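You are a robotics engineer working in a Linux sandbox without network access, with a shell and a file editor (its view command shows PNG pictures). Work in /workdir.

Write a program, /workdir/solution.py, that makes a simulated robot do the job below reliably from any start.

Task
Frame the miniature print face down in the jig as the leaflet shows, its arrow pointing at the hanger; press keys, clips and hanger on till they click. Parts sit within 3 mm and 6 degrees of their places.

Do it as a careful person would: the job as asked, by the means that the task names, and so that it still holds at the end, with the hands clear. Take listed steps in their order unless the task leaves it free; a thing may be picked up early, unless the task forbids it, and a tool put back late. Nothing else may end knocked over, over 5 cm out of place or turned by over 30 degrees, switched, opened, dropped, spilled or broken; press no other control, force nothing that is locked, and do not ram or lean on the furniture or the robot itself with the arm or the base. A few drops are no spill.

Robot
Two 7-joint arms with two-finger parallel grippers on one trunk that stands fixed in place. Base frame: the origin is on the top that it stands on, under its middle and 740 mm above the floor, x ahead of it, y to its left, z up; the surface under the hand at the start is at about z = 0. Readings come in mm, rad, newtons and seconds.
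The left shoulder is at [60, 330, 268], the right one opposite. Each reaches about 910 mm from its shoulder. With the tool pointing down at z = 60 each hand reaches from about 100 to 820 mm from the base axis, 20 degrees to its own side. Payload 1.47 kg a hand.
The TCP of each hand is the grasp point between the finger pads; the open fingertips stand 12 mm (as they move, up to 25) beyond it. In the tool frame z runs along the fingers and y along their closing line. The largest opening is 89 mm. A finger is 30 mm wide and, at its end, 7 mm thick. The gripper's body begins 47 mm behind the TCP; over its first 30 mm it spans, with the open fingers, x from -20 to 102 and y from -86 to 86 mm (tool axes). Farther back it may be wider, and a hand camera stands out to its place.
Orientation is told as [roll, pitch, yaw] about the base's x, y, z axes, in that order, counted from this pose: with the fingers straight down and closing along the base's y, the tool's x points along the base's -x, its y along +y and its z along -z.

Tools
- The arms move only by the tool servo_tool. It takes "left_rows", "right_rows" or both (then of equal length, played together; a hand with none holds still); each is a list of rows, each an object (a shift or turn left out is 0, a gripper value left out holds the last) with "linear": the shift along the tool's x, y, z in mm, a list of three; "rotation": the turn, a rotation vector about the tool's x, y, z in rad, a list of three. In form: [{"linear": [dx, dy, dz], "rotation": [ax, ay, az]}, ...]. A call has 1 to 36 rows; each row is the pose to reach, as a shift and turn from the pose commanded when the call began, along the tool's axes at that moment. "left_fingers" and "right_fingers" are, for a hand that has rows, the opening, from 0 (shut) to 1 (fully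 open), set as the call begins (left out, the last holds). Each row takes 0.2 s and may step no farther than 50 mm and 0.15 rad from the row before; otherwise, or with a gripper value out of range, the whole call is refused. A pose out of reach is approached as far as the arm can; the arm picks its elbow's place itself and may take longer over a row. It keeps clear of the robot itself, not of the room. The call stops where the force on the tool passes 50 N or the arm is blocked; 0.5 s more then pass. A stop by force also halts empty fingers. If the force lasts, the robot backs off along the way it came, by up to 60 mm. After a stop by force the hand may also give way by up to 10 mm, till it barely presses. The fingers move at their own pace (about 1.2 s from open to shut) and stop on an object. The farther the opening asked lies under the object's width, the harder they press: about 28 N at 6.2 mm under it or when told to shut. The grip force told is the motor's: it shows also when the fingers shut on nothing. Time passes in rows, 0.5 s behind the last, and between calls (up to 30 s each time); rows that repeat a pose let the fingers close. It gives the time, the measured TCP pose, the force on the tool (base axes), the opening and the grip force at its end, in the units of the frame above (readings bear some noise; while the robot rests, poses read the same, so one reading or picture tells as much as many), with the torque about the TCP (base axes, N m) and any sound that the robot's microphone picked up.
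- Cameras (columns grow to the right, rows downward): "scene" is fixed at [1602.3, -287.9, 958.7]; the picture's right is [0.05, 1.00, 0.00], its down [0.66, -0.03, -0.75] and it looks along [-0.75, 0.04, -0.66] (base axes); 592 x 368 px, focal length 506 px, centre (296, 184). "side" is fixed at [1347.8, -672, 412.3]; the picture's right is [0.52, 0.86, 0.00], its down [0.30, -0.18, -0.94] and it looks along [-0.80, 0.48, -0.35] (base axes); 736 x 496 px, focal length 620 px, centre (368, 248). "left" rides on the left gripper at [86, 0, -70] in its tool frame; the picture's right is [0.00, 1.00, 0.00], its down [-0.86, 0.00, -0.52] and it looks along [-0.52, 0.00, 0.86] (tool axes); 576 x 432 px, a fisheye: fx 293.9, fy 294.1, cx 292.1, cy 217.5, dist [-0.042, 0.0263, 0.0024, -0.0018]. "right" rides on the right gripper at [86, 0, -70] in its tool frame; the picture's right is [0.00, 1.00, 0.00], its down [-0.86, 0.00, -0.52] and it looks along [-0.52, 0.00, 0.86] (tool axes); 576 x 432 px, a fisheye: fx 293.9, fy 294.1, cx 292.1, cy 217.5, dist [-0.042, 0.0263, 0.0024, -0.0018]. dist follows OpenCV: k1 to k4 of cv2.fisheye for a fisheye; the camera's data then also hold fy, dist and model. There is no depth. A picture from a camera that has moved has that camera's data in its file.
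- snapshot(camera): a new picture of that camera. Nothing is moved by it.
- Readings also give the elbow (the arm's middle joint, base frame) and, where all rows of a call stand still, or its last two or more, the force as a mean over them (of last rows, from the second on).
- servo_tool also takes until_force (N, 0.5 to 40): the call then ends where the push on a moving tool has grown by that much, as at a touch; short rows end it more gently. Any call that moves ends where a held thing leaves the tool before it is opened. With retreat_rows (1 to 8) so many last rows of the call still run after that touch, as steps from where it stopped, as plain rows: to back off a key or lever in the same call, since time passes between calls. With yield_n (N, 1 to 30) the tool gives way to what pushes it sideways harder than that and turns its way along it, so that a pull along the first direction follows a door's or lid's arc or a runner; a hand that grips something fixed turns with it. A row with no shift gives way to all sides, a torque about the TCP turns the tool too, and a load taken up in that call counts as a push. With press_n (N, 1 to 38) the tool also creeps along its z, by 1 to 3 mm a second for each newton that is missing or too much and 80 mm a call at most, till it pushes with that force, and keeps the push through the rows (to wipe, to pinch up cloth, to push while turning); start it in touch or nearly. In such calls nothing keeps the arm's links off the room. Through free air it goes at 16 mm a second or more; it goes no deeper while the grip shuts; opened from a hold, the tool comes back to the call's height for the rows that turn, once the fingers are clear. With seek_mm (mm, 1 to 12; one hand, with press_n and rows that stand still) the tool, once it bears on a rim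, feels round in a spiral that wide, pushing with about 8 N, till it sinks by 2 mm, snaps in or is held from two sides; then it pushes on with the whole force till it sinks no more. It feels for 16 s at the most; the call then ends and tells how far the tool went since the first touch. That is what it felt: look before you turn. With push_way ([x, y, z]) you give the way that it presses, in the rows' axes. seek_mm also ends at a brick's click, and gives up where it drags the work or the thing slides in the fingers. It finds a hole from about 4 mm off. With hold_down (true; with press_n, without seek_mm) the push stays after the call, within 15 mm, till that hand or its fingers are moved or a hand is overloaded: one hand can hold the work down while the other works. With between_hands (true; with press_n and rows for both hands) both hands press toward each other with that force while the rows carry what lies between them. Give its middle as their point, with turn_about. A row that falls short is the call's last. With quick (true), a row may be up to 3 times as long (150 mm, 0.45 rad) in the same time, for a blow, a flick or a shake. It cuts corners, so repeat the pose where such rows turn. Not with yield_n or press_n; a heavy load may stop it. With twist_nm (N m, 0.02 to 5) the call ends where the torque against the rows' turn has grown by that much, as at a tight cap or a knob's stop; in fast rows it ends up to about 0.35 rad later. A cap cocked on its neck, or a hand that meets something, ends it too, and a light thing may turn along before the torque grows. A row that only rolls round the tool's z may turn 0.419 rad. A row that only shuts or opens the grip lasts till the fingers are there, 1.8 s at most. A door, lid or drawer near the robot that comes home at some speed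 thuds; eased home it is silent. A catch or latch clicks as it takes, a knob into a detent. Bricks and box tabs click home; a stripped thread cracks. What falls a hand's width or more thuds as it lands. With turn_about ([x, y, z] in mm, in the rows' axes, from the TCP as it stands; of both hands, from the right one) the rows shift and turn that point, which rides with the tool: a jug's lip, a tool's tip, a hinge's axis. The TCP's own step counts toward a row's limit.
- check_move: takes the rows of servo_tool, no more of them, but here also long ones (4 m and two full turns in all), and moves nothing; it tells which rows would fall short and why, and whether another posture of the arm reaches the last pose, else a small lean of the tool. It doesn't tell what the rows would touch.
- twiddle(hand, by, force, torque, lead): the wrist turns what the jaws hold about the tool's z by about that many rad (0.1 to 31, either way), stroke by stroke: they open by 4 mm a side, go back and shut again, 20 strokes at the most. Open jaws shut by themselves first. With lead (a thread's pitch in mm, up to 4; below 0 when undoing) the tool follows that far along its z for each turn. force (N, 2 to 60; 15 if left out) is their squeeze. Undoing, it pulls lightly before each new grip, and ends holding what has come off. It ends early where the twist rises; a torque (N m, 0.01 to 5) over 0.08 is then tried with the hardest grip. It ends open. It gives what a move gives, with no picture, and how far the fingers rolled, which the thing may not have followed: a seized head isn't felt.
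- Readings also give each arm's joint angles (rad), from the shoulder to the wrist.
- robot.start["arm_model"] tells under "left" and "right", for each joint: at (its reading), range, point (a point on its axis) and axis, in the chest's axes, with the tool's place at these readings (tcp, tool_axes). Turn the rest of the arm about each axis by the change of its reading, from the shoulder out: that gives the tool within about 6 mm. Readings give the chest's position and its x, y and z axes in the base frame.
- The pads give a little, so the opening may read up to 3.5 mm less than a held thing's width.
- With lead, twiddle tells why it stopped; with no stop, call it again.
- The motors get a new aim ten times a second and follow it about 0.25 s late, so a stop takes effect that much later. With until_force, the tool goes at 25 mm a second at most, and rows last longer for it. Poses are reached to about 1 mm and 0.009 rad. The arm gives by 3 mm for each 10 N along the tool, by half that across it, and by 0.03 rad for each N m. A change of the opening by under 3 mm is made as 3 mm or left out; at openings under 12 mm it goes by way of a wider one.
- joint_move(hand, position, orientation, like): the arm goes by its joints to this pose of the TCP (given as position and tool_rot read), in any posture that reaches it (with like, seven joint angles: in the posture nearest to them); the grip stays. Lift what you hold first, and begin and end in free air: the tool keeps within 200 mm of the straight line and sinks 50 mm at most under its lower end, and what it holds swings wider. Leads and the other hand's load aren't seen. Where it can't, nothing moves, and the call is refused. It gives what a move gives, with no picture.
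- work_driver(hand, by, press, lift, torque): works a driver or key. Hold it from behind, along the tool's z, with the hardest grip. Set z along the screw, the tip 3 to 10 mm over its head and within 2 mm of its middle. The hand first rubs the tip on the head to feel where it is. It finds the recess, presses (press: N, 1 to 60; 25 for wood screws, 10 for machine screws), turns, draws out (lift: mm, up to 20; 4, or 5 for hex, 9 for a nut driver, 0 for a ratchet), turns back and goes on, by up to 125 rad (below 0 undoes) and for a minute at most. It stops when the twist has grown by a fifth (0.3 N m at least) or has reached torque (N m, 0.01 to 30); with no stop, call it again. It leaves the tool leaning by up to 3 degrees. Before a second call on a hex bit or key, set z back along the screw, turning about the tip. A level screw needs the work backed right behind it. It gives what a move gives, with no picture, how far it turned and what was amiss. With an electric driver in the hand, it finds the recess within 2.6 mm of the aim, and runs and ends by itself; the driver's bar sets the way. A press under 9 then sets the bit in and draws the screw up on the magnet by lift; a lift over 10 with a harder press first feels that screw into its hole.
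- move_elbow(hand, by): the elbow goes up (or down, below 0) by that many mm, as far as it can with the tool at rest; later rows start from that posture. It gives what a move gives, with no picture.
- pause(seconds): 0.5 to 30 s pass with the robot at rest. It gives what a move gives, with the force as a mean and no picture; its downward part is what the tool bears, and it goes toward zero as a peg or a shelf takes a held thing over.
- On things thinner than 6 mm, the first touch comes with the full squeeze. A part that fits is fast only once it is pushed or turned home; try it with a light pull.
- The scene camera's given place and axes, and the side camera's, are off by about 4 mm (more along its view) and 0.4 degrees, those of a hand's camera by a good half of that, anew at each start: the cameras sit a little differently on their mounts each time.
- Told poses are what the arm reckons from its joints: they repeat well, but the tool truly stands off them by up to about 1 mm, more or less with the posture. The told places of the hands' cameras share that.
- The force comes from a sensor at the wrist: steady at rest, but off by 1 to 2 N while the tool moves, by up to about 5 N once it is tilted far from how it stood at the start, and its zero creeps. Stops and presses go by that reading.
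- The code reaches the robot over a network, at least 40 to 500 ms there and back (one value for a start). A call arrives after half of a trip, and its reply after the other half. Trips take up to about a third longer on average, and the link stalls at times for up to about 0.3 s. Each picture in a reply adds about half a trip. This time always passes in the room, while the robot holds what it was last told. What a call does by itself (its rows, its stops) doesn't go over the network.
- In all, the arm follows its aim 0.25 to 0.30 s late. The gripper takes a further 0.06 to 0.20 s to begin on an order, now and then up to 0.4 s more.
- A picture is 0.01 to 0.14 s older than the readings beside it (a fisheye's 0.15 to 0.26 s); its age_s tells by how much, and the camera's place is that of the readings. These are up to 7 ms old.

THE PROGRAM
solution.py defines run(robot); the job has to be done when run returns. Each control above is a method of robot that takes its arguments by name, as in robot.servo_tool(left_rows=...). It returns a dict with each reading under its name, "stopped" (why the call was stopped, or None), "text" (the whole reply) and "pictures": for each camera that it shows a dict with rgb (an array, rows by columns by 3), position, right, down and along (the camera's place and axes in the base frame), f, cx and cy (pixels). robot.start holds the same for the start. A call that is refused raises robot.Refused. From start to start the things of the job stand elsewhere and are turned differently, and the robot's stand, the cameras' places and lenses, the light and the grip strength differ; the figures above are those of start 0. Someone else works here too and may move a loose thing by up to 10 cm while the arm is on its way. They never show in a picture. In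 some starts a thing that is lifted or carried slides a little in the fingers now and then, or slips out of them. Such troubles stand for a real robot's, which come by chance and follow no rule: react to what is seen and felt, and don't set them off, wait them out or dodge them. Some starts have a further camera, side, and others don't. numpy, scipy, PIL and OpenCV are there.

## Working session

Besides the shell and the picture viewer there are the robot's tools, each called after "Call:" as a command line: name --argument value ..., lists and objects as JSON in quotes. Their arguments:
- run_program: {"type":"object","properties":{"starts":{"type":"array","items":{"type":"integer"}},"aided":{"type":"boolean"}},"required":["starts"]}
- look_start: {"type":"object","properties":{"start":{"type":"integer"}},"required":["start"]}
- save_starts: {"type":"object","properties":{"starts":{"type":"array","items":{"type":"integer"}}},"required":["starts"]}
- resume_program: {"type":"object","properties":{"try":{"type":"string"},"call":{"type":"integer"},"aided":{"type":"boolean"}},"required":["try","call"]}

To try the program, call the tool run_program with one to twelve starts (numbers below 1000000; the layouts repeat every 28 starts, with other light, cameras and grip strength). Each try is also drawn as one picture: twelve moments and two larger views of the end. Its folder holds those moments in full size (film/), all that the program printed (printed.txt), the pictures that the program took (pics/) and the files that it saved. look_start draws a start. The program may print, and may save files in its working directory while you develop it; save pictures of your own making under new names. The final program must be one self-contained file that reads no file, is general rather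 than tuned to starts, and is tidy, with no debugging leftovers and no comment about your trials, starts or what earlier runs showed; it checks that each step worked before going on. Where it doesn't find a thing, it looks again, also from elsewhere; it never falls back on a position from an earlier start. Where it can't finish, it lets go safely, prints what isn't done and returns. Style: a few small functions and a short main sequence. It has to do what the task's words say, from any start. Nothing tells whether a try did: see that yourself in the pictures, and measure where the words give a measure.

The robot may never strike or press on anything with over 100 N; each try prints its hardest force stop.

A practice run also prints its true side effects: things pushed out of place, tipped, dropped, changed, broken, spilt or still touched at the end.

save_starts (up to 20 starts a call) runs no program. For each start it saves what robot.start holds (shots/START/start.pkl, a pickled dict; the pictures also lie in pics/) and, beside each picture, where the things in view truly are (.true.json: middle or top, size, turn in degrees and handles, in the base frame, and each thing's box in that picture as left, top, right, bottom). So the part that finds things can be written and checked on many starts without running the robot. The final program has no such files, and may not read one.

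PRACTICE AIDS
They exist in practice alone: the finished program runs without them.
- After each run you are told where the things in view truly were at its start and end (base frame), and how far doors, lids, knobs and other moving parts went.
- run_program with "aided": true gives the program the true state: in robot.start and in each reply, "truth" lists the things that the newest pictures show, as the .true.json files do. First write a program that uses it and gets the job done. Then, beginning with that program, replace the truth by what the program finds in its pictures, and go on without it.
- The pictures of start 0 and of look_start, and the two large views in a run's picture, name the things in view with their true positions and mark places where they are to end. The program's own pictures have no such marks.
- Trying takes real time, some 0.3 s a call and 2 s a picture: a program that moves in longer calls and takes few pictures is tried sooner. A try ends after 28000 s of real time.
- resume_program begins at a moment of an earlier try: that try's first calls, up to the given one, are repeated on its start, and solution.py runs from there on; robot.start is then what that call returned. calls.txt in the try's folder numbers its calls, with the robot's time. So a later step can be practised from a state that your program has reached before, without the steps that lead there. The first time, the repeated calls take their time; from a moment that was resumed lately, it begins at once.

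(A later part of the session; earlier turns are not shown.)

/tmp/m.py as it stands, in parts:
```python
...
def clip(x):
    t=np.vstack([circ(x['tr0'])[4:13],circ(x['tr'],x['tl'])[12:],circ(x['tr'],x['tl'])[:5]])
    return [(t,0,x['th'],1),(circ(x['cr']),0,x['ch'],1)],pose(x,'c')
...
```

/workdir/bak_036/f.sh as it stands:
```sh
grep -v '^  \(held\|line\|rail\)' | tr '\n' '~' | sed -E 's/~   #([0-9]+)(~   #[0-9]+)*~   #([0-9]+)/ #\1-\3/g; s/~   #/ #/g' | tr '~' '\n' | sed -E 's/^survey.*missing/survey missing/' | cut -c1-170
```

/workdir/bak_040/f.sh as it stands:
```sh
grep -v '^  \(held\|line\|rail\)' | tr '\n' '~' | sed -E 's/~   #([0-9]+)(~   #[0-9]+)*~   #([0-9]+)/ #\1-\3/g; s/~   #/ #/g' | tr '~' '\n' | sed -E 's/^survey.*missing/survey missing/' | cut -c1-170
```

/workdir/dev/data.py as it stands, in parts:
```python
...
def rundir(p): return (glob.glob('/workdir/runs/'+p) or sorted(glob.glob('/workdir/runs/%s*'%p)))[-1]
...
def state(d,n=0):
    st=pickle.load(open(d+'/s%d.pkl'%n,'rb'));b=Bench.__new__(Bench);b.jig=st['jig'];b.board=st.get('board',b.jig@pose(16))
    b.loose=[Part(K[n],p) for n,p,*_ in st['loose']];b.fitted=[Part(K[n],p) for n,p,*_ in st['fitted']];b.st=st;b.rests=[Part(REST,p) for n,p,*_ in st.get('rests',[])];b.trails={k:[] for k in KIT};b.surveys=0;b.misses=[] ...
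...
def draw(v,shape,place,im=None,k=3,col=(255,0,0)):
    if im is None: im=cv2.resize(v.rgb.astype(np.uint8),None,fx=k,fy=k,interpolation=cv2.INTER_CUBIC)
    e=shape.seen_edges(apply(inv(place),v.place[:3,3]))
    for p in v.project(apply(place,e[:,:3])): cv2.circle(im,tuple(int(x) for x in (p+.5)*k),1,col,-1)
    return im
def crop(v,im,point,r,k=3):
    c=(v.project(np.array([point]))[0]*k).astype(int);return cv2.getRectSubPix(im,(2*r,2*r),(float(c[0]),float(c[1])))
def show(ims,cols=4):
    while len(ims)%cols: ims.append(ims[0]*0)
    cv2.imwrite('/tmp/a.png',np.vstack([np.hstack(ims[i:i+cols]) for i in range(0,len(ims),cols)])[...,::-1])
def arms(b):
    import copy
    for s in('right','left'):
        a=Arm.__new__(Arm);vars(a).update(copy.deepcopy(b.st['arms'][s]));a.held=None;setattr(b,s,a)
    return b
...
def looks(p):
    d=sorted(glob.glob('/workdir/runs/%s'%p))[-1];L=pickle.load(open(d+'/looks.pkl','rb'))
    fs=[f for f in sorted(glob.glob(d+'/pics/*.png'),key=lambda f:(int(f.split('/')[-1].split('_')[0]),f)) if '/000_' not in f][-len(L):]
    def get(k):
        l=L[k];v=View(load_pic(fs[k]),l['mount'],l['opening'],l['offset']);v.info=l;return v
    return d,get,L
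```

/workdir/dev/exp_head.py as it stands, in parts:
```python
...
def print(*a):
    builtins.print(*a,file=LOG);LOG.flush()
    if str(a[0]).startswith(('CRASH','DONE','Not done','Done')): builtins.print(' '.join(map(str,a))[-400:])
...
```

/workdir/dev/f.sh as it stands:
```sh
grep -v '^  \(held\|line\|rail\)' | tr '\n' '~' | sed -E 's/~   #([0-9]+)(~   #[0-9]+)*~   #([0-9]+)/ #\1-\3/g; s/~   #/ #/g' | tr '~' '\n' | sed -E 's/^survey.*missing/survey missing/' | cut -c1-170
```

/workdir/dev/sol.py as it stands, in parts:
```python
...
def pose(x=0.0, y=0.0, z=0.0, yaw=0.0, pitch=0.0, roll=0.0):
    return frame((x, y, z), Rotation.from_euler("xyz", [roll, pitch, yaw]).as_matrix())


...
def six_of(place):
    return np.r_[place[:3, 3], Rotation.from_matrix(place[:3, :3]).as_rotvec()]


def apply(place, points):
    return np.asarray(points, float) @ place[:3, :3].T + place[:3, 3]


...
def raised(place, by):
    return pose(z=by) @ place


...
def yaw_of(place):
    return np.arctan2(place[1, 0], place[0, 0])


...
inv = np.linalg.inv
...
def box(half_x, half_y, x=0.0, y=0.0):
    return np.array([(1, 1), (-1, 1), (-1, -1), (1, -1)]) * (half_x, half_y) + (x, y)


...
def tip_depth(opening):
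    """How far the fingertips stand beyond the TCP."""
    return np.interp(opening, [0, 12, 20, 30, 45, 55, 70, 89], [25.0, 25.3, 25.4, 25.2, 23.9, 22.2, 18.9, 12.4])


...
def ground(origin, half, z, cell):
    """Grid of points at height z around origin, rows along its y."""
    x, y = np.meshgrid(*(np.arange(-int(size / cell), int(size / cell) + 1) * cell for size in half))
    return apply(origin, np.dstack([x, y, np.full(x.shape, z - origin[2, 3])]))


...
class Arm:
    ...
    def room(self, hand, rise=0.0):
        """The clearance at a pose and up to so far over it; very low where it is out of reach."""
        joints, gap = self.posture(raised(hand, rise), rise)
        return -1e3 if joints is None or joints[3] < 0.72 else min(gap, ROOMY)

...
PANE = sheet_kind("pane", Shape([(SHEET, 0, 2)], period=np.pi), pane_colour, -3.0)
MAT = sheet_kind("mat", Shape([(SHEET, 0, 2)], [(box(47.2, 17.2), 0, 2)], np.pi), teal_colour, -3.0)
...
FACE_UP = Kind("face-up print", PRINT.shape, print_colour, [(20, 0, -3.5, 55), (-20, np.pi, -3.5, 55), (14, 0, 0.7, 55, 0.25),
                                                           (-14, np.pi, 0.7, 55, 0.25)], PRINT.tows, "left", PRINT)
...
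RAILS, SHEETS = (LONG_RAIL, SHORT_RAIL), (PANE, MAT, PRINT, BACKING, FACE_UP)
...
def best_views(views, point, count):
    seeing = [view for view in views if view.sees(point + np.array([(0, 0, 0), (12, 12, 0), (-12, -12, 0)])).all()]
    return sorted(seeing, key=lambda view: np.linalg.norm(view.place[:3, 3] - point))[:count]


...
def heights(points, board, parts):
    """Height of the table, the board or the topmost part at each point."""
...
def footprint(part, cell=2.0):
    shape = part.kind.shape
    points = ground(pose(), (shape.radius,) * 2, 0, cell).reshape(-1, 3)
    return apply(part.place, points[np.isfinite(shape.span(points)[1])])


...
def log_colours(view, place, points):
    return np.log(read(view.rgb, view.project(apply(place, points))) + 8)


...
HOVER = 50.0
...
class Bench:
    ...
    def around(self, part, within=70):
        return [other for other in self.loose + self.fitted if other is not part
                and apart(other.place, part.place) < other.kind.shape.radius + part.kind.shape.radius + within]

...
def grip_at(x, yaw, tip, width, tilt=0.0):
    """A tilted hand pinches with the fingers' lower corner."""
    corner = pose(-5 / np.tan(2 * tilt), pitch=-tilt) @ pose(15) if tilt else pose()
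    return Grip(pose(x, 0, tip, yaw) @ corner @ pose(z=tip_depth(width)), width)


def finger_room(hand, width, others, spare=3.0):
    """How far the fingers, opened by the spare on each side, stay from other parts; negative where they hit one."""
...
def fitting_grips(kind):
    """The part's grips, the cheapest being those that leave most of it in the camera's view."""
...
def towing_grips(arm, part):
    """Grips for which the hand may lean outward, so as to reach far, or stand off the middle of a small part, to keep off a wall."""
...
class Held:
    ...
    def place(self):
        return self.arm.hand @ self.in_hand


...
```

```bash
cd /workdir; for s in 60 61 62 64; do echo "=== $s"; cat runs/040_start$s/log.txt | sh dev/f.sh | tail -32 | cut -c1-160; done; cat dev/exp_head.py
```

```text
=== 60
  wipe down [ 0.52  0.37 -0.15] [-1.5  0.4  0.1]
  wipe [19.82 19.47  0.15] [18.84 18.87  0.  ] False [-1.1  0.  -0.8] #95-104
  jig 0.75161064 [-0.01  0.28  0.01]
gone []
survey missing []
TROUBLE the pane can't be got at 499 #105-115
  jig 0.7706832 [0.23 0.4  0.11]
gone []
survey missing []
TROUBLE the pane can't be got at 535 #116-126
  jig 0.76775926 [-0.33  0.36  0.08]
gone ['pane']
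survey missing []
TROUBLE the pane can't be got at 571 #127-137
  jig 0.7214995 [-0.47 -0.04  0.09]
gone []
survey missing []
TROUBLE the pane can't be got at 607 #138-148
  jig 0.78574586 [-0.2   0.25  0.12]
gone []
survey missing []
TROUBLE the pane can't be got at 643 #149-159
  jig 0.74472445 [-0.08  0.27 -0.04]
gone []
survey missing []
TROUBLE the pane can't be got at 679 #160-170
  jig 0.77307796 [0.15 0.3  0.12]
gone []
survey missing []
TROUBLE the pane can't be got at 715 #171
Not done the pane can't be got at
DONE 8 []
=== 61
TROUBLE dropped 878 #191
  lost at [ 493.95 -196.04   67.99] #192-201
  jig 0.7694823 [ 0.4  -0.27  0.03]
gone ['backing']
survey missing []
TROUBLE the face-up print can't be got at 914 #202-212
  jig 0.63151896 [ 0.09 -0.07  0.12]
gone []
survey missing []
TROUBLE the face-up print can't be got at 950 #213-223
  jig 0.71271586 [ 0.51 -0.41  0.06]
gone []
survey missing []
TROUBLE the face-up print can't be got at 986 #224-234
  jig 0.6856672 [ 0.12 -0.26  0.07]
gone []
survey missing []
TROUBLE the face-up print can't be got at 1022 #235-245
  jig 0.6636223 [-0.14 -0.25  0.04]
gone []
survey missing []
TROUBLE the face-up print can't be got at 1058 #246-256
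  jig 0.75785947 [ 0.29 -0.25  0.06]
gone []
survey missing []
TROUBLE the face-up print can't be got at 1094 #257-267
  jig 0.6440792 [ 0.18 -0.15  0.07]
gone []
survey missing []
TROUBLE the face-up print can't be got at 1130 #268
Not done the face-up print can't be got at
DONE 10 []
=== 62
TROUBLE dropped 1243 #292
  lost at [ 538.33 -276.29   73.76] #293-302
  jig 0.7703865 [-0.27 -0.47  0.08]
gone []
survey missing ['print']
TROUBLE the mat can't be got at 1279 #303-313
  jig 0.7269987 [-0.06 -0.02  0.15]
gone []
survey missing ['print']
TROUBLE the mat can't be got at 1315 #314-324
  jig 0.81831634 [-0.41 -0.28  0.08]
gone []
survey missing ['print']
TROUBLE the mat can't be got at 1351 #325-335
  jig 0.73023796 [-0.15 -0.27  0.13]
gone []
survey missing ['print']
TROUBLE the mat can't be got at 1387 #336-346
  jig 0.7920882 [-0.11 -0.16  0.09]
gone []
survey missing ['print']
TROUBLE the mat can't be got at 1423 #347-357
  jig 0.73671585 [-0.44 -0.36  0.19]
gone []
survey missing ['print']
TROUBLE the mat can't be got at 1459 #358-368
  jig 0.7570041 [ 0.03 -0.03  0.15]
gone []
survey missing ['print']
TROUBLE the mat can't be got at 1495 #369
Not done the mat can't be got at
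DONE 9 []
=== 64
TROUBLE the backing's top end can't be told 1337 #312
  spot 0.0033696052248727544
  put down [ 91. 141.] 4.7470156821167535 #313-322
  jig 0.82065874 [-0.08 -0.13  0.19]
gone []
survey missing [] #323
  pick backing support 0.61 [-0.37  1.05  0.28 -0.01] cost 0.0 tilt 0.0 width 55 twist 0.072
  grip 54.8 16.4 [-0.34 -0.23  0.42] twist 0.016 #324-325
  top end backing 0.14305449 0.16301802
TROUBLE the backing's top end can't be told 1389 #326
  spot 0.006396063719369759
  put down [ 91. 141.] 4.674653766220416 #327-336
  jig 0.78440744 [-0.15  0.14  0.17]
gone ['backing']
survey missing [] #337
  pick backing support 0.82 [-1.03 -0.05 -0.19 -0.  ] cost 0.0 tilt 0.0 width 55 twist 0.026
  grip 54.8 16.5 [-0.36  0.34  0.27] twist 0.024 #338-339
  top end backing 0.13273138 0.14556934
TROUBLE the backing's top end can't be told 1441 #340
  spot 0.004351205740132117
  put down [ 91. 141.] 5.0016954936787705 #341-350
  jig 0.76997226 [-0.43  0.19  0.14]
gone []
survey missing [] #351
  pick backing support 0.68 [-0.38 -0.64  0.25 -0.01] cost 0.0 tilt 0.0 width 55 twist 0.023
  grip 54.8 16.6 [-0.11  0.22 -0.25] twist 0.023 #352-353
  top end backing 0.15282893 0.16639857
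TROUBLE the backing's top end can't be told 1493 #354
Not done the backing's top end can't be told
  spot 0.004669096891546525
  put down [ 91. 141.] 4.4334574075520905
DONE 11 []

import pickle,copy,traceback,builtins
np.set_printoptions(precision=2,suppress=True,linewidth=200)
LOG=open('log.txt','w');LOOKS=[];SHORT=[]
def print(*a):
    builtins.print(*a,file=LOG);LOG.flush()
    if str(a[0]).startswith(('CRASH','DONE','Not done','Done')): builtins.print(' '.join(map(str,a))[-400:])
_note=Arm._note
def _n2(s,r):
    _note(s,r)
    x=[l[:130] for l in s.text.split('\n') if not l.startswith(('time_s','left_','right_','chest','right joints','left joints','hardest','stops so','the right tool went')) and 'as much as was asked' not in l and 'it sank and bears' not in l]
    if x and r is not s.robot.start: print('   !!',x)
Arm._note=_n2
_look=Arm.look
def _l2(s):
    v=_look(s);h=s.held
    LOOKS.append(dict(side=s.side,call=s.robot.n,mount=s.mount,opening=s.opening,offset=np.mean(s.offsets,0),kind=h and h.part.kind.name,in_hand=h and h.in_hand,lens={k:x for k,x in v.lens.items() if k!='rgb'}))
    pickle.dump(LOOKS,open('looks.pkl','wb'));print('   #%d'%(len(LOOKS)-1))
    return v
Arm.look=_l2
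class Counted:
    def __init__(s,r,n=0): s.r,s.n,s.start,s.Refused=r,n,r.start,r.Refused
    def __getattr__(s,k):
        def f(**a):
            out=getattr(s.r,k)(**a);s.n+=1;return out
        return f
def dump(b,name):
    arms={a.side:{k:v for k,v in vars(a).items() if k not in('robot','held')} for a in(b.right,b.left)}
    pickle.dump(dict(jig=b.jig,board=b.board,surveys=b.surveys,arms=arms,call=b.right.robot.n,depth_error=b.depth_error,**{k:[(p.kind.name,p.place,p.found,p.pressed,p.clicked) for p in getattr(b,k)] for k in('loose','fitted','rests')}),open(name+'.pkl','wb'))
def restore(robot,d):
    K={k.name:k for k in list(KIT)+[PLATE,REST,FACE_UP]+sum(FALLEN.values(),[])};K['head']=KEY_ON_ITS_HEAD;b=Bench.__new__(Bench);b.surveys=1;b.flaws=[];b.misses=[];b.trails={k:[] for k in KIT};b.robot=robot;b.depth_error=d.get('depth_error',0.);b.jig=np.array(d['jig']);b.board=d.get('board',b.jig@pose(16));b.surveys=d.get('surveys',1)
    for s in('right','left'):
        a=Arm.__new__(Arm);a.clicks=0;vars(a).update(copy.deepcopy(d['arms'][s]));a.robot=robot;a.held=None;setattr(b,s,a)
        if abs(a.joints-robot.start[s+'_joint angles']).max()>.01: a._note(robot.start);a.goal=a.hand
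    for k in('loose','fitted','rests'): setattr(b,k,[Part(K[n],np.array(p),0,0,*(r or (0,k=='fitted',k=='fitted'))) for n,p,*r in d.get(k,[])])
    return b
```

```bash
cd /workdir/dev; cat > t6.py <<'EOF'
from data import *
ims=[]
for r,k in(('040_start60',171),('040_start61',268),('040_start62',369),('040_start64',353)):
    d,get,L=looks(r)
    b=state(d,99)
    print(r,[(p.kind.name,np.round(six_of(inv(b.jig)@p.place)*S).tolist()) for p in b.loose if p.kind in SHEETS])
    if '64' in r:
        for j in(351,353): ims.append(cv2.resize(get(j).rgb.astype(np.uint8),(768,576)))
        continue
    p=[p for p in b.loose if p.kind in {'60':(PANE,),'61':(FACE_UP,),'62':(MAT,)}[r[-2:]]][0]
    vs=best_views([get(j) for j in range(k-10,k)],p.place[:3,3],2)
    v=vs[0];im=draw(v,p.kind.shape,p.place,k=2);ims.append(cv2.resize(crop(v,im,p.place[:3,3],384,2),(768,768))[96:672])
show(ims,2)
EOF
python3 t6.py
```

```text
040_start60 [('backing', [-53.0, 214.0, 8.0, -9.0, 0.0, 114.0]), ('mat', [-80.0, -245.0, 8.0, -0.0, 0.0, 0.0]), ('face-up print', [-80.0, 150.0, 8.0, -0.0, 0.0, 0.0]), ('pane', [-16.0, -97.0, 11.0, 23.0, 0.0, 0.0])]
040_start61 [('backing', [29.0, 280.0, 4.0, -1.0, 4.0, 34.0]), ('face-up print', [17.0, 86.0, 14.0, 2.0, -44.0, -171.0])]
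040_start62 [('backing', [-54.0, 158.0, 10.0, -0.0, -0.0, 177.0]), ('mat', [-3.0, -15.0, 32.0, -18.0, 3.0, -9.0])]
040_start64 []
```

View /tmp/a.png

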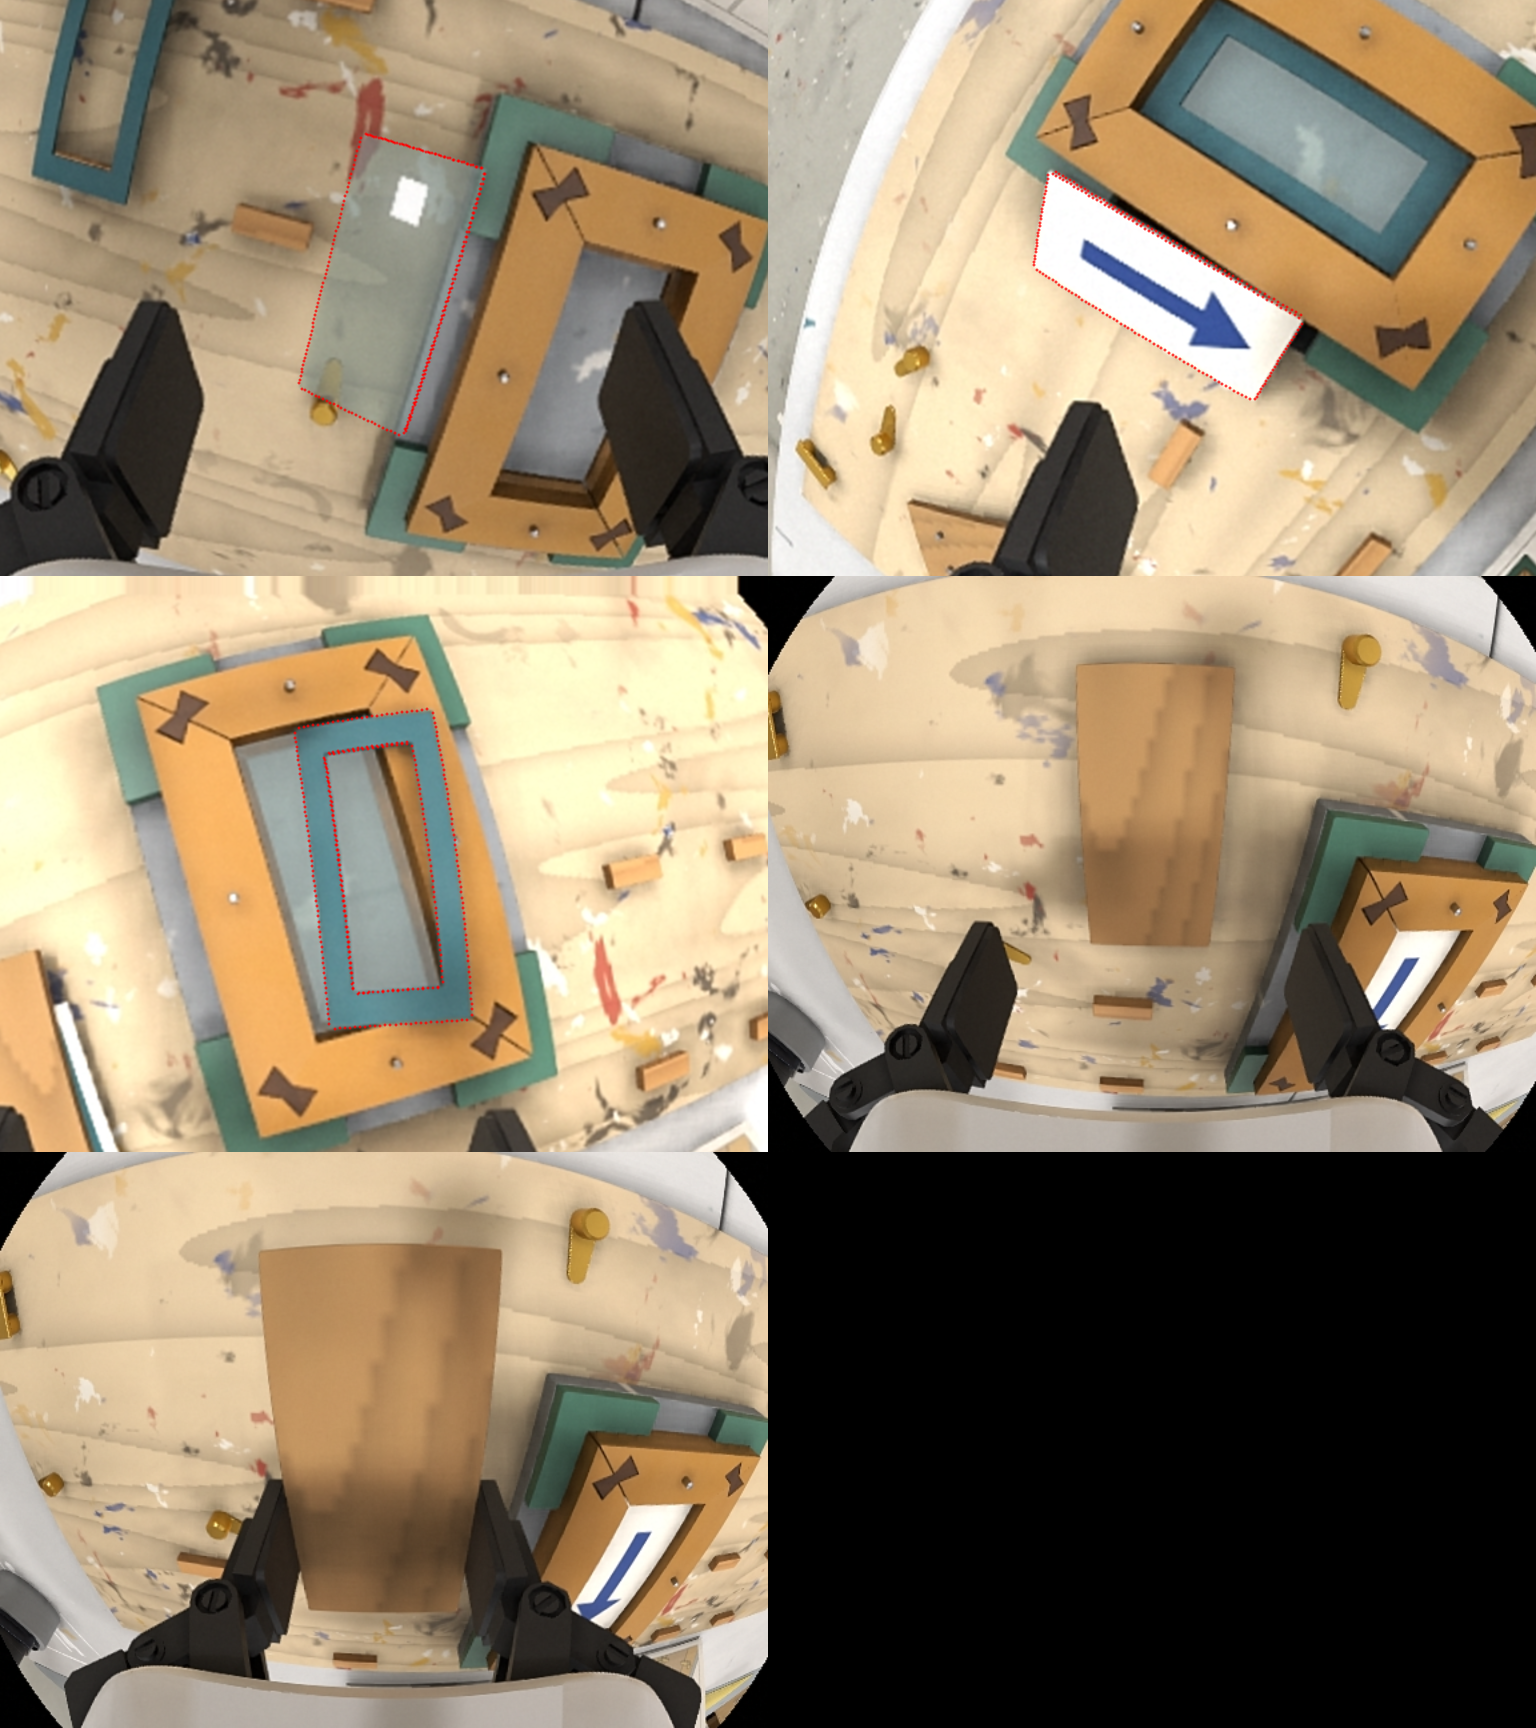

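```bash
cd /workdir/dev; ls ../runs | sed 's/_start.*//' | uniq -c | tail -22 | tr '\n' ' '; cat p4_arm.py
```

```text
      1 019       1 020       1 021       1 022       3 023      12 024       1 025       1 026       4 027       8 028      12 029       3 030       8 031       3 032       1 033       8 034      12 035      12 036       6 037       1 038       1 039      10 040 

# ---------------------------------------------------------------- arms

HAND_TO_TOOL = np.diag([1.0, -1.0, -1.0, 1.0])
ROW_TIME = 0.2
ROOMY = 25.0
SAFE_Z = 66.0
TWISTS = (0.0, -0.5, 0.5, -1.0, -1.5, -1.9)
FINGERTIPS = np.array(list(product((-15, 15), (-40, 40), (-25,))), float)
HAND_BALLS = np.array([(0, 55, 62, 34), (0, -55, 62, 34), (0, 0, 110, 55), (82, 0, 76, 30), (50, 0, 90, 36),
                       (0, 45, 20, 18), (0, -45, 20, 18)], float)


class Arm:
    """One arm: its model, its last readings and the pose that it was last told to take."""

    def __init__(self, robot, side):
        self.robot, self.side, self.leaflet = robot, side, None
        self.model = {name: np.array(value) for name, value in robot.start["arm_model"][side].items()}
        self.chest = frame(robot.start["chest position"], np.transpose(robot.start["chest axes"]))
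        self.shoulder = apply(self.chest, self.model["point"][0])
        self.clicks = 0
        self._note(robot.start)
        self.goal, self.load, self.held = self.hand, FINGERTIPS, None
        self.mount, self.offsets = CAMERA_IN_HAND, []

    def _note(self, reply):
        self.text, self.stopped = reply["text"], reply["stopped"]
        self.clicks += any(line.startswith("heard") and ("snap" in line or "click" in line) for line in self.text.splitlines())
        self.joints = np.array(reply[self.side + "_joint angles"])
        self.opening = reply[self.side + "_gripper_width"]
        self.squeeze = reply[self.side + "_finger_force"]
        self.force = np.array(reply[self.side + "_contact_force"])
        roll, pitch, yaw = reply[self.side + "_tool_rot"]
        self.hand = pose(*reply[self.side + "_position"], yaw, pitch, roll) @ pose(yaw=np.pi)

    def _chain(self, joints):
        """Points and axes of the joints, and the hand's pose."""
        link, points, axes = self.chest, [], []
        for point, axis, turn in zip(self.model["point"], self.model["axis"], joints - self.model["at"]):
            points.append(apply(link, point))
            axes.append(link[:3, :3] @ axis)
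            rotation = cv2.Rodrigues(axis * turn)[0]
            link = link @ frame(point - rotation @ point, rotation)
        tool = frame(self.model["tcp"], self.model["tool_axes"].T)
        return np.array(points), np.array(axes), link @ tool @ HAND_TO_TOOL

    def _solve(self, hand, joints):
        """Joint angles for a pose, with the upper arm's twist left as it is. None if out of reach."""
        for _ in range(40):
            points, axes, now = self._chain(joints)
            miss = np.r_[(hand - now)[:3, 3] / 300, cv2.Rodrigues(hand[:3, :3] @ now[:3, :3].T)[0].ravel()]
            if np.linalg.norm(miss) < 1e-3:
                middle = self.model["range"].mean(1)
                joints = middle + wrap(joints - middle)
                inside = (abs(joints - middle) < self.model["range"][:, 1] - middle - 0.06).all()
                return joints if inside and joints[3] > 0.62 else None
            slopes = np.c_[np.cross(axes, now[:3, 3] - points) / 300, axes].T * (np.arange(7) != 2)
            change = slopes.T @ np.linalg.solve(slopes @ slopes.T + 1e-3 * np.eye(6), miss)
            joints = joints + change / max(1, 2 * abs(change).max())
        return None

    def _balls(self, joints):
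        """Balls (middle, radius) that enclose the arm and the hand."""
        (shoulder, _, bend, elbow, wrist, _, flange), (_, side, upper, hinge, fore, across, _), hand = self._chain(joints)
        root = wrist + fore * ((elbow - wrist) @ fore)
        limbs = ((shoulder + 75 * side, shoulder + 65 * side + 85 * upper, 58), (shoulder + 65 * side + 40 * upper, shoulder + 130 * upper, 54),
                 (shoulder + 80 * upper, bend - 20 * upper, 52), (elbow + 15 * hinge, elbow - 70 * hinge, 55),
                 (elbow - 70 * hinge, root + 50 * fore, 55), (root + 50 * fore, wrist, 52),
                 (wrist + 55 * across, wrist - 55 * across, 48), (wrist, flange, 55))
        return np.vstack([np.c_[np.linspace(start, end, 8), np.full(8, radius)] for start, end, radius in limbs]
                         + [np.c_[apply(hand, HAND_BALLS[:, :3]), HAND_BALLS[:, 3]]])

    def clearance(self, joints):
        """Gap between the arm and the leaflet, the trunk's pole or the board."""
        balls = self._balls(joints)
        local = apply(inv(self.leaflet), balls[:, :3])
        nearest = leaflet_points(np.clip(local[:, 1], -LEAFLET_SIZE[0] / 2, LEAFLET_SIZE[0] / 2),
                                 np.clip(local @ leaflet_points(0.0, 1.0), 0, LEAFLET_SIZE[1]))
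        gaps = np.min([np.linalg.norm(local - nearest, axis=1), np.hypot(*balls[:, :2].T) - 45], 0) - balls[:, 3]
        return min(gaps.min(), (balls[:-2, 2] - balls[:-2, 3]).min() - BOARD_Z)

    def posture(self, hand, sink):
        """The elbow-up posture that keeps clearest of the room at a pose and so far under it, and that clearance."""
        sign = 1 if self.side == "right" else -1
        bearing = np.arctan2(*(hand[:2, 3] - self.shoulder[:2])[::-1])
        best, widest = None, -6.0
        for twist in TWISTS:
            seed = np.array([sign * bearing - twist, 0.3, twist, 1.9, 0, 1.0, sign * wrap(bearing - yaw_of(hand))])
            low = self._solve(raised(hand, -sink), seed)
            high = None if low is None else self._solve(hand, low)
            if high is not None and abs(high - low).max() < 0.6 + sink / 200:
                gap = min(self.clearance(low), self.clearance(high))
                if gap > widest + 1:
                    best, widest = high, gap
            if widest > ROOMY:
                break
        return best, widest

    def room(self, hand, rise=0.0):
        """The clearance at a pose and up to so far over it; very low where it is out of reach."""
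        joints, gap = self.posture(raised(hand, rise), rise)
        return -1e3 if joints is None or joints[3] < 0.72 else min(gap, ROOMY)

    def glide(self, target, speed=150.0, hold=0, opening=None, **options):
        """Straight move at about that many mm a second, then so many rows at rest."""
        while True:
            move = six_of(inv(self.goal @ HAND_TO_TOOL) @ target @ HAND_TO_TOOL)
            count = int(max(np.linalg.norm(move[:3]) / (speed * ROW_TIME), np.linalg.norm(move[3:]) / 0.13)) + 1
            shares = np.minimum(np.arange(1, min(count + hold, 36) + 1) / count, 1)
            rows = [{"linear": list(move[:3] * share), "rotation": list(move[3:] * share)} for share in shares]
            fingers = {} if opening is None else {self.side + "_fingers": float(np.clip(opening / FULL_OPEN, 0, 1))}
            self._note(self.robot.servo_tool(**{self.side + "_rows": rows}, **fingers, **options))
            if "press_n" in options or "measured one" in self.text:
                self.goal = self.hand
            elif self.stopped:
                way, gone = (target - self.goal)[:3, 3], (self.hand - self.goal)[:3, 3]
                self.goal = between(self.goal, target, gone @ way / max(way @ way, 1e-6))
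            else:
                self.goal = between(self.goal, target, shares[-1])
            if self.stopped or shares[-1] == 1:
                return not self.stopped

    def shift(self, x=0.0, y=0.0, z=0.0, **options):
        return self.glide(pose(x, y, z) @ self.goal, **options)

    def set_opening(self, opening):
        self.glide(self.goal, hold=2 + int(abs(opening - self.opening) / 14), opening=opening)

    def correct(self, target):
        """Goes to a nearby pose by a detour, as the motors ignore steps of under a millimetre."""
        self.glide(pose(3, 3, 5) @ target @ pose(yaw=0.02))
        self.glide(target, hold=2)

    def touch_down(self, depth):
        """Goes down till the tool touches something, by that much at the most."""
        self.shift(z=-depth, speed=15, until_force=3, hold=1)

    def press(self, *forces):
        """Pushes straight down with each force in turn, till something clicks, and eases off again."""
        clicks = self.clicks
        for force in forces:
            self.glide(self.goal, hold=6, press_n=force, yield_n=1)
            print('  press', force, self.hand[:3, 3], self.force)
            if self.clicks > clicks:
                break
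        self.glide(self.goal, hold=5 + int(force / 12), press_n=1, yield_n=1)

    def _lowest(self, hand):
        return apply(hand, self.load)[:, 2].min()

    def _swing(self, joints, end, splits=2):
        """Goes to a pose by the joints. Where that is refused it goes in halves, or at last in a straight line."""
        angles = Rotation.from_matrix((end @ pose(yaw=np.pi))[:3, :3]).as_euler("xyz")
        try:
            self._note(self.robot.joint_move(hand=self.side, position=list(end[:3, 3]), orientation=list(angles), like=list(joints)))
        except self.robot.Refused:
            print('  refused', splits, self.joints, joints)
            if not splits:
                return self.glide(end)
            middle = (self.joints + joints) / 2
            return self._swing(middle, self._chain(middle)[2], splits - 1) and self._swing(joints, end, splits - 1)
        self.goal = self.hand if self.stopped else end
        return not self.stopped

    def route(self, target, sink=0.0, floor=SAFE_Z):
        """The lowest clear way to a pose, as its raised start, its raised end and the joints there; or None."""
        for rise in (0, 20, 45, 80, 130, 200, 300):
            start, end = (raised(place, max(0, floor + rise - self._lowest(place))) for place in (self.goal, target))
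            first, last = self._solve(start, self.joints), self.posture(end, sink + (end - target)[2, 3])[0]
            if last is None:
                continue
            path = np.linspace(self.joints if first is None else first, last, 16)[1:]
            least = 0.8 * min(self.clearance(path[0]), self.clearance(last), ROOMY) - 1
            if all(self._lowest(self._chain(joints)[2]) > floor - 6 and self.clearance(joints) > least for joints in path):
                return start, end, last
        return None

    def travel(self, target, sink=0.0, floor=SAFE_Z):
        """Goes to a pose from which the hand can sink by that much, with fingers and load above the floor height on the way."""
        route = self.route(target, sink, floor)
        if route is None:
            raise Trouble("no clear way for the %s arm" % self.side)
        start, end, joints = route
        risen = start[2, 3] < self.goal[2, 3] + 1 or self.glide(start)
        if not (risen and self._swing(joints, end) and self.glide(target, hold=2)):
            raise Trouble("the %s arm was stopped on its way" % self.side)

    def look(self):
        """A picture. The camera's told place is steadier than the hand's, but stands off it by a fixed shift."""
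        picture = self.robot.snapshot(camera=self.side)["pictures"][self.side]
        self.offsets.append((camera_place(picture) @ inv(CAMERA_IN_HAND) - self.hand)[:3, 3])
        return View(picture, self.mount, self.opening, np.mean(self.offsets, 0))


def camera_pose(point, distance, yaw, lean):
    """Hand pose whose camera looks at the point from the side that yaw tells, leaning so far from the vertical."""
    hand = pose(yaw=yaw, pitch=lean - np.arcsin(-CAMERA_IN_HAND[0, 2]))
    camera = hand @ CAMERA_IN_HAND
    return pose(*(point - camera[:3, 3] - distance * camera[:3, 2])) @ hand
```

```bash
cd /workdir/dev; cat > t7.py <<'EOF'
from data import *
for r,kind in(('040_start60',PANE),('040_start61',FACE_UP),('040_start62',MAT)):
    b=arms(state(rundir(r),99));part=[p for p in b.loose if p.kind is kind][0]
    print(r)
    for g in towing_grips(b.right,part)+fitting_grips(part.kind)+[grip_at(x,y,t,55,ti) for x in(0,) for y in(0,np.pi) for t,ti in((-1,0),(0,0),(-1,.25))]:
        tips = apply(part.place @ g.hand, np.c_[box(15, g.width / 2), np.full(4, -tip_depth(g.width))])
        print('  g',np.round(six_of(g.hand),1),'tips %.1f'%(tips[:,2]-heights(tips,b.board,())).min(),'room',finger_room(part.place@g.hand,g.width,b.around(part)), 'arm %.0f'%b.right.room(part.place@g.hand,HOVER)) if abs(g.hand[0,3])<21 else 0
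    others, points = b.around(part, 130), footprint(part, 3.0)
    for side in np.arange(4)*np.pi/2:
        aside=0
        line = pose(*points.mean(0)[:2], 0, yaw_of(part.place) + side) @ pose(y=aside)
        local, ahead = apply(inv(line), points), line[:3, 0]
        opening = np.clip(np.ptp(local[:, 1]) - 20 - 2 * abs(aside), 0, 45)
        back = local[:, 0].min() - 5 - 0.25 * part.kind.shape.height
        floor = heights(apply(line, np.c_[box(2, opening / 2 + 7, back), np.zeros(4)]), b.board, others).max()
        hand = line @ pose(back, 0, floor, np.pi, -0.25) @ pose(15, 0, tip_depth(opening))
        met = local[[np.argmin(local[:, 0] + 50 * (abs(local[:, 1] - y) > 4)) for y in (opening / 2 + 3, -opening / 2 - 3)]]
        rubs = [np.mean(heights(points + length * ahead, b.board, others) > points[:, 2] + 2) for length in range(0, 41, 5)]
        print('  side',np.round(inv(b.jig)[:2,:3]@ahead,1),'floor %.1f'%floor,'met',met[:,2],'rubs',np.round(rubs,3),'room',[finger_room(pose(*l*ahead) @ raised(hand, 1), opening, others, 0) for l in(0,10,20,30)])
EOF
python3 t7.py
```

```text
040_start60
  g [ 0.   0.  19.2  0.   0.   0. ] tips -3.0 room -1.5 arm 25
  g [ 0.   0.  19.2  0.   0.   3.1] tips -3.0 room -1.5 arm 25
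  g [-20.    0.   19.2   0.    0.    0. ] tips -2.9 room -1.5 arm 25
  g [20.   0.  19.2  0.   0.   3.1] tips -3.1 room 2 arm 25
  g [ 0.   0.  19.2  0.   0.   0. ] tips -3.0 room -1.5 arm 25
  g [ 0.   0.  19.2  0.   0.   3.1] tips -3.0 room -1.5 arm 25
  g [20.   0.  19.2  0.   0.   0. ] tips -3.1 room 2 arm 25
  g [-20.    0.   19.2   0.    0.    3.1] tips -2.9 room -1.5 arm 25
  g [-0.1  0.  25.9  0.  -0.2  0. ] tips 0.5 room -1.5 arm 25
  g [ 0.1 -0.  25.9  0.4 -0.   3.1] tips 0.5 room -1.5 arm 25
  g [ 0.   0.  21.2  0.   0.   0. ] tips -1.1 room -1.5 arm 25
  g [ 0.   0.  22.2  0.   0.   0. ] tips -0.2 room -1.5 arm 25
  g [-0.1  0.  24.2  0.  -0.2  0. ] tips -1.0 room -1.5 arm 25
  g [ 0.   0.  21.2  0.   0.   3.1] tips -1.1 room -1.5 arm 25
  g [ 0.   0.  22.2  0.   0.   3.1] tips -0.2 room -1.5 arm 25
  g [ 0.1 -0.  24.2  0.4 -0.   3.1] tips -1.1 room -1.5 arm 25
  side [1. 0.] floor 9.0 met [27.21 11.69] rubs [0.   0.   0.01 0.02 0.02 0.02 0.02 0.02 0.02] room [-1.5, -1.5, -1.5, -1.5]
  side [-0.  1.] floor 9.0 met [9.17 8.95] rubs [0.   0.01 0.04 0.11 0.25 0.38 0.52 0.71 0.83] room [6, 6, 6, 6]
  side [-1. -0.] floor 9.0 met [12.38 27.9 ] rubs [0. 0. 0. 0. 0. 0. 0. 0. 0.] room [-1.5, -1.5, -1.5, 0]
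  side [ 0. -1.] floor 23.0 met [30.43 30.66] rubs [0.   0.   0.   0.01 0.02 0.03 0.03 0.03 0.03] room [-1.5, -1.5, -1.5, 4]
040_start61
  g [ 0.   0.  19.2  0.   0.   0. ] tips -2.5 room -1.5 arm 24
  g [ 0.   0.  19.2  0.   0.   3.1] tips -2.5 room -1.5 arm 24
  g [20.   0.  18.7  0.   0.   0. ] tips -3.0 room -1.5 arm 23
  g [-20.    0.   18.7   0.    0.    3.1] tips -2.8 room -1.5 arm 23
  g [13.9  0.  25.9  0.  -0.2  0. ] tips 0.8 room -1.5 arm 25
  g [-13.9  -0.   25.9   0.4  -0.    3.1] tips 0.8 room -1.5 arm 25
  g [ 0.   0.  21.2  0.   0.   0. ] tips -0.7 room -1.5 arm 25
  g [ 0.   0.  22.2  0.   0.   0. ] tips 0.1 room -1.5 arm 25
  g [-0.1  0.  24.2  0.  -0.2  0. ] tips -0.6 room -1.5 arm 25
  g [ 0.   0.  21.2  0.   0.   3.1] tips -0.7 room -1.5 arm 25
  g [ 0.   0.  22.2  0.   0.   3.1] tips 0.1 room -1.5 arm 25
  g [ 0.1 -0.  24.2  0.4 -0.   3.1] tips -0.7 room -1.5 arm 25
  side [-1.  -0.1] floor 31.0 met [30.24 12.68] rubs [0.   0.   0.   0.01 0.01 0.02 0.03 0.04 0.04] room [2, 2, 2, 6]
  side [ 0.1 -1. ] floor 9.0 met [9.6  9.34] rubs [0.   0.06 0.17 0.32 0.51 0.67 0.83 0.9  0.85] room [6, 6, 6, 6]
  side [1.  0.1] floor 23.0 met [15.02 32.59] rubs [0. 0. 0. 0. 0. 0. 0. 0. 0.] room [-1.5, -1.5, -1.5, -1.5]
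  side [-0.1  1. ] floor 41.0 met [35.68 35.94] rubs [0.   0.   0.   0.   0.   0.   0.01 0.02 0.02] room [6, 6, 6, 6]
040_start62
  g [ 0.   0.  19.2  0.   0.   0. ] tips 20.8 room -1.5 arm 25
  g [ 0.   0.  19.2  0.   0.   3.1] tips 20.8 room -1.5 arm 25
  g [-20.    0.   19.2   0.    0.    0. ] tips 21.2 room -1.5 arm 25
  g [20.   0.  19.2  0.   0.   3.1] tips 20.4 room -1.5 arm 25
  g [ 0.   0.  19.2  0.   0.   0. ] tips 20.8 room -1.5 arm 25
  g [ 0.   0.  19.2  0.   0.   3.1] tips 20.8 room -1.5 arm 25
  g [20.   0.  19.2  0.   0.   0. ] tips 20.4 room -1.5 arm 25
  g [-20.    0.   19.2   0.    0.    3.1] tips 21.2 room -1.5 arm 25
  g [-0.1  0.  25.9  0.  -0.2  0. ] tips 24.8 room 0 arm 25
  g [ 0.1 -0.  25.9  0.4 -0.   3.1] tips 24.4 room 0 arm 25
  g [ 0.   0.  21.2  0.   0.   0. ] tips 22.7 room -1.5 arm 25
  g [ 0.   0.  22.2  0.   0.   0. ] tips 23.6 room -1.5 arm 25
  g [-0.1  0.  24.2  0.  -0.2  0. ] tips 23.2 room -1.5 arm 25
  g [ 0.   0.  21.2  0.   0.   3.1] tips 22.7 room -1.5 arm 25
  g [ 0.   0.  22.2  0.   0.   3.1] tips 23.6 room -1.5 arm 25
  g [ 0.1 -0.  24.2  0.4 -0.   3.1] tips 22.8 room -1.5 arm 25
  side [ 1.  -0.2] floor 41.0 met [36.15 48.18] rubs [0.   0.01 0.05 0.08 0.1  0.12 0.13 0.14 0.12] room [2, 2, 2, 2]
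  side [0.2 1. ] floor 41.0 met [50.34 49.27] rubs [0.   0.   0.01 0.06 0.15 0.28 0.37 0.41 0.42] room [2, 2, 6, 6]
  side [-1.   0.2] floor 41.0 met [46.74 34.7 ] rubs [0.   0.01 0.04 0.06 0.08 0.1  0.11 0.12 0.11] room [2, 2, 2, 2]
  side [-0.2 -1. ] floor 29.0 met [32.61 33.67] rubs [0.   0.   0.   0.02 0.04 0.07 0.15 0.26 0.37] room [-1.5, -1.5, -1.5, 2]
```

```bash
cd /workdir/dev; cat > t8.py <<'EOF'
from data import *
def stats(v,place):
    c=log_colours(v,place,ground(pose(), (45, 18), 2, 2.0));g=c[...,1]-c[...,0];bl=c[...,2]-c[...,1]
    return '%.2f %.2f | %.2f %.2f'%(np.mean(g>.3),np.mean((g>.3)&(bl<.3)),np.percentile(g,88),np.median(bl[g>np.percentile(g,85)]))
ims=[]
for d in sorted(glob.glob('/workdir/runs/035_*')+glob.glob('/workdir/runs/040_*')+glob.glob('/workdir/runs/036_*')):
    try:
        d,get,L=looks(d.split('/')[-1]);b=state(d,0)
    except Exception as e: print(d,e);continue
    p=[p for p in b.loose if p.kind is FACE_UP];out=d[-12:]
    if p:
        v=best_views([get(j) for j in range(4,14)],p[0].place[:3,3],1)[0];out+='  up '+stats(v,p[0].place)
        if len(ims)<4: ims.append(crop(v,cv2.resize(v.rgb.astype(np.uint8),None,fx=2,fy=2),p[0].place[:3,3],150,2))
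    ks=[k for k,l in enumerate(L) if l['kind']=='print']
    if ks:
        v=get(ks[-1]);out+='   down '+stats(v,v.hand@L[ks[-1]]['in_hand'])
    print(out)
show(ims)
EOF
python3 t8.py
```

```text
/035_start28  up 0.37 0.37 | 0.51 0.07   down 0.00 0.00 | 0.22 0.51
/035_start29  up 0.33 0.33 | 0.43 0.02
/035_start30  up 0.54 0.54 | 0.55 0.05   down 0.00 0.00 | 0.22 0.49
/035_start31  up 0.33 0.33 | 0.51 0.06   down 0.00 0.00 | 0.20 0.49
/035_start32  up 0.40 0.40 | 0.53 0.05   down 0.00 0.00 | 0.19 0.50
/035_start33  up 0.40 0.40 | 0.46 0.04   down 0.00 0.00 | 0.14 0.48
/035_start34   down 0.00 0.00 | 0.17 0.50
/035_start35  up 0.50 0.50 | 0.55 0.05   down 0.02 0.00 | 0.21 0.51
/035_start36  up 0.47 0.47 | 0.47 0.03   down 0.00 0.00 | 0.13 0.47
/035_start37   down 0.00 0.00 | 0.20 0.51
/035_start39   down 0.00 0.00 | 0.16 0.48
/035_start47  up 0.53 0.53 | 0.56 0.04   down 0.01 0.00 | 0.23 0.47
/036_start29  up 0.34 0.34 | 0.44 0.02   down 0.00 0.00 | 0.18 0.47
/036_start40  up 0.47 0.47 | 0.53 0.06   down 0.00 0.00 | 0.25 0.50
/036_start41   down 0.00 0.00 | 0.23 0.48
/036_start42   down 0.00 0.00 | 0.16 0.49
/036_start43   down 0.00 0.00 | 0.23 0.51
/036_start44   down 0.00 0.00 | 0.20 0.49
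/036_start45  up 0.51 0.51 | 0.53 0.05   down 0.00 0.00 | 0.21 0.48
/036_start46   down 0.00 0.00 | 0.16 0.47
/036_start48
/036_start49  up 0.48 0.48 | 0.53 0.08   down 0.00 0.00 | 0.22 0.52
/036_start50  up 0.35 0.35 | 0.48 0.06   down 0.01 0.00 | 0.10 0.52
/036_start51  up 0.50 0.50 | 0.54 0.07   down 0.00 0.00 | 0.20 0.50
/040_start58  up 0.45 0.45 | 0.52 0.06   down 0.00 0.00 | 0.19 0.50
/040_start59  up 0.33 0.33 | 0.49 0.05   down 0.00 0.00 | 0.18 0.51
/040_start60  up 0.42 0.42 | 0.52 0.05
/040_start61  up 0.47 0.47 | 0.52 0.06   down 0.05 0.01 | 0.16 0.52
/040_start62
/040_start63  up 0.48 0.48 | 0.51 0.04   down 0.00 0.00 | 0.18 0.49
/040_start64  up 0.51 0.51 | 0.51 0.04   down 0.00 0.00 | 0.17 0.48
/040_start65   down 0.00 0.00 | 0.19 0.49
/040_start66  up 0.44 0.44 | 0.50 0.03   down 0.00 0.00 | 0.20 0.48
/040_start67   down 0.00 0.00 | 0.20 0.49
```

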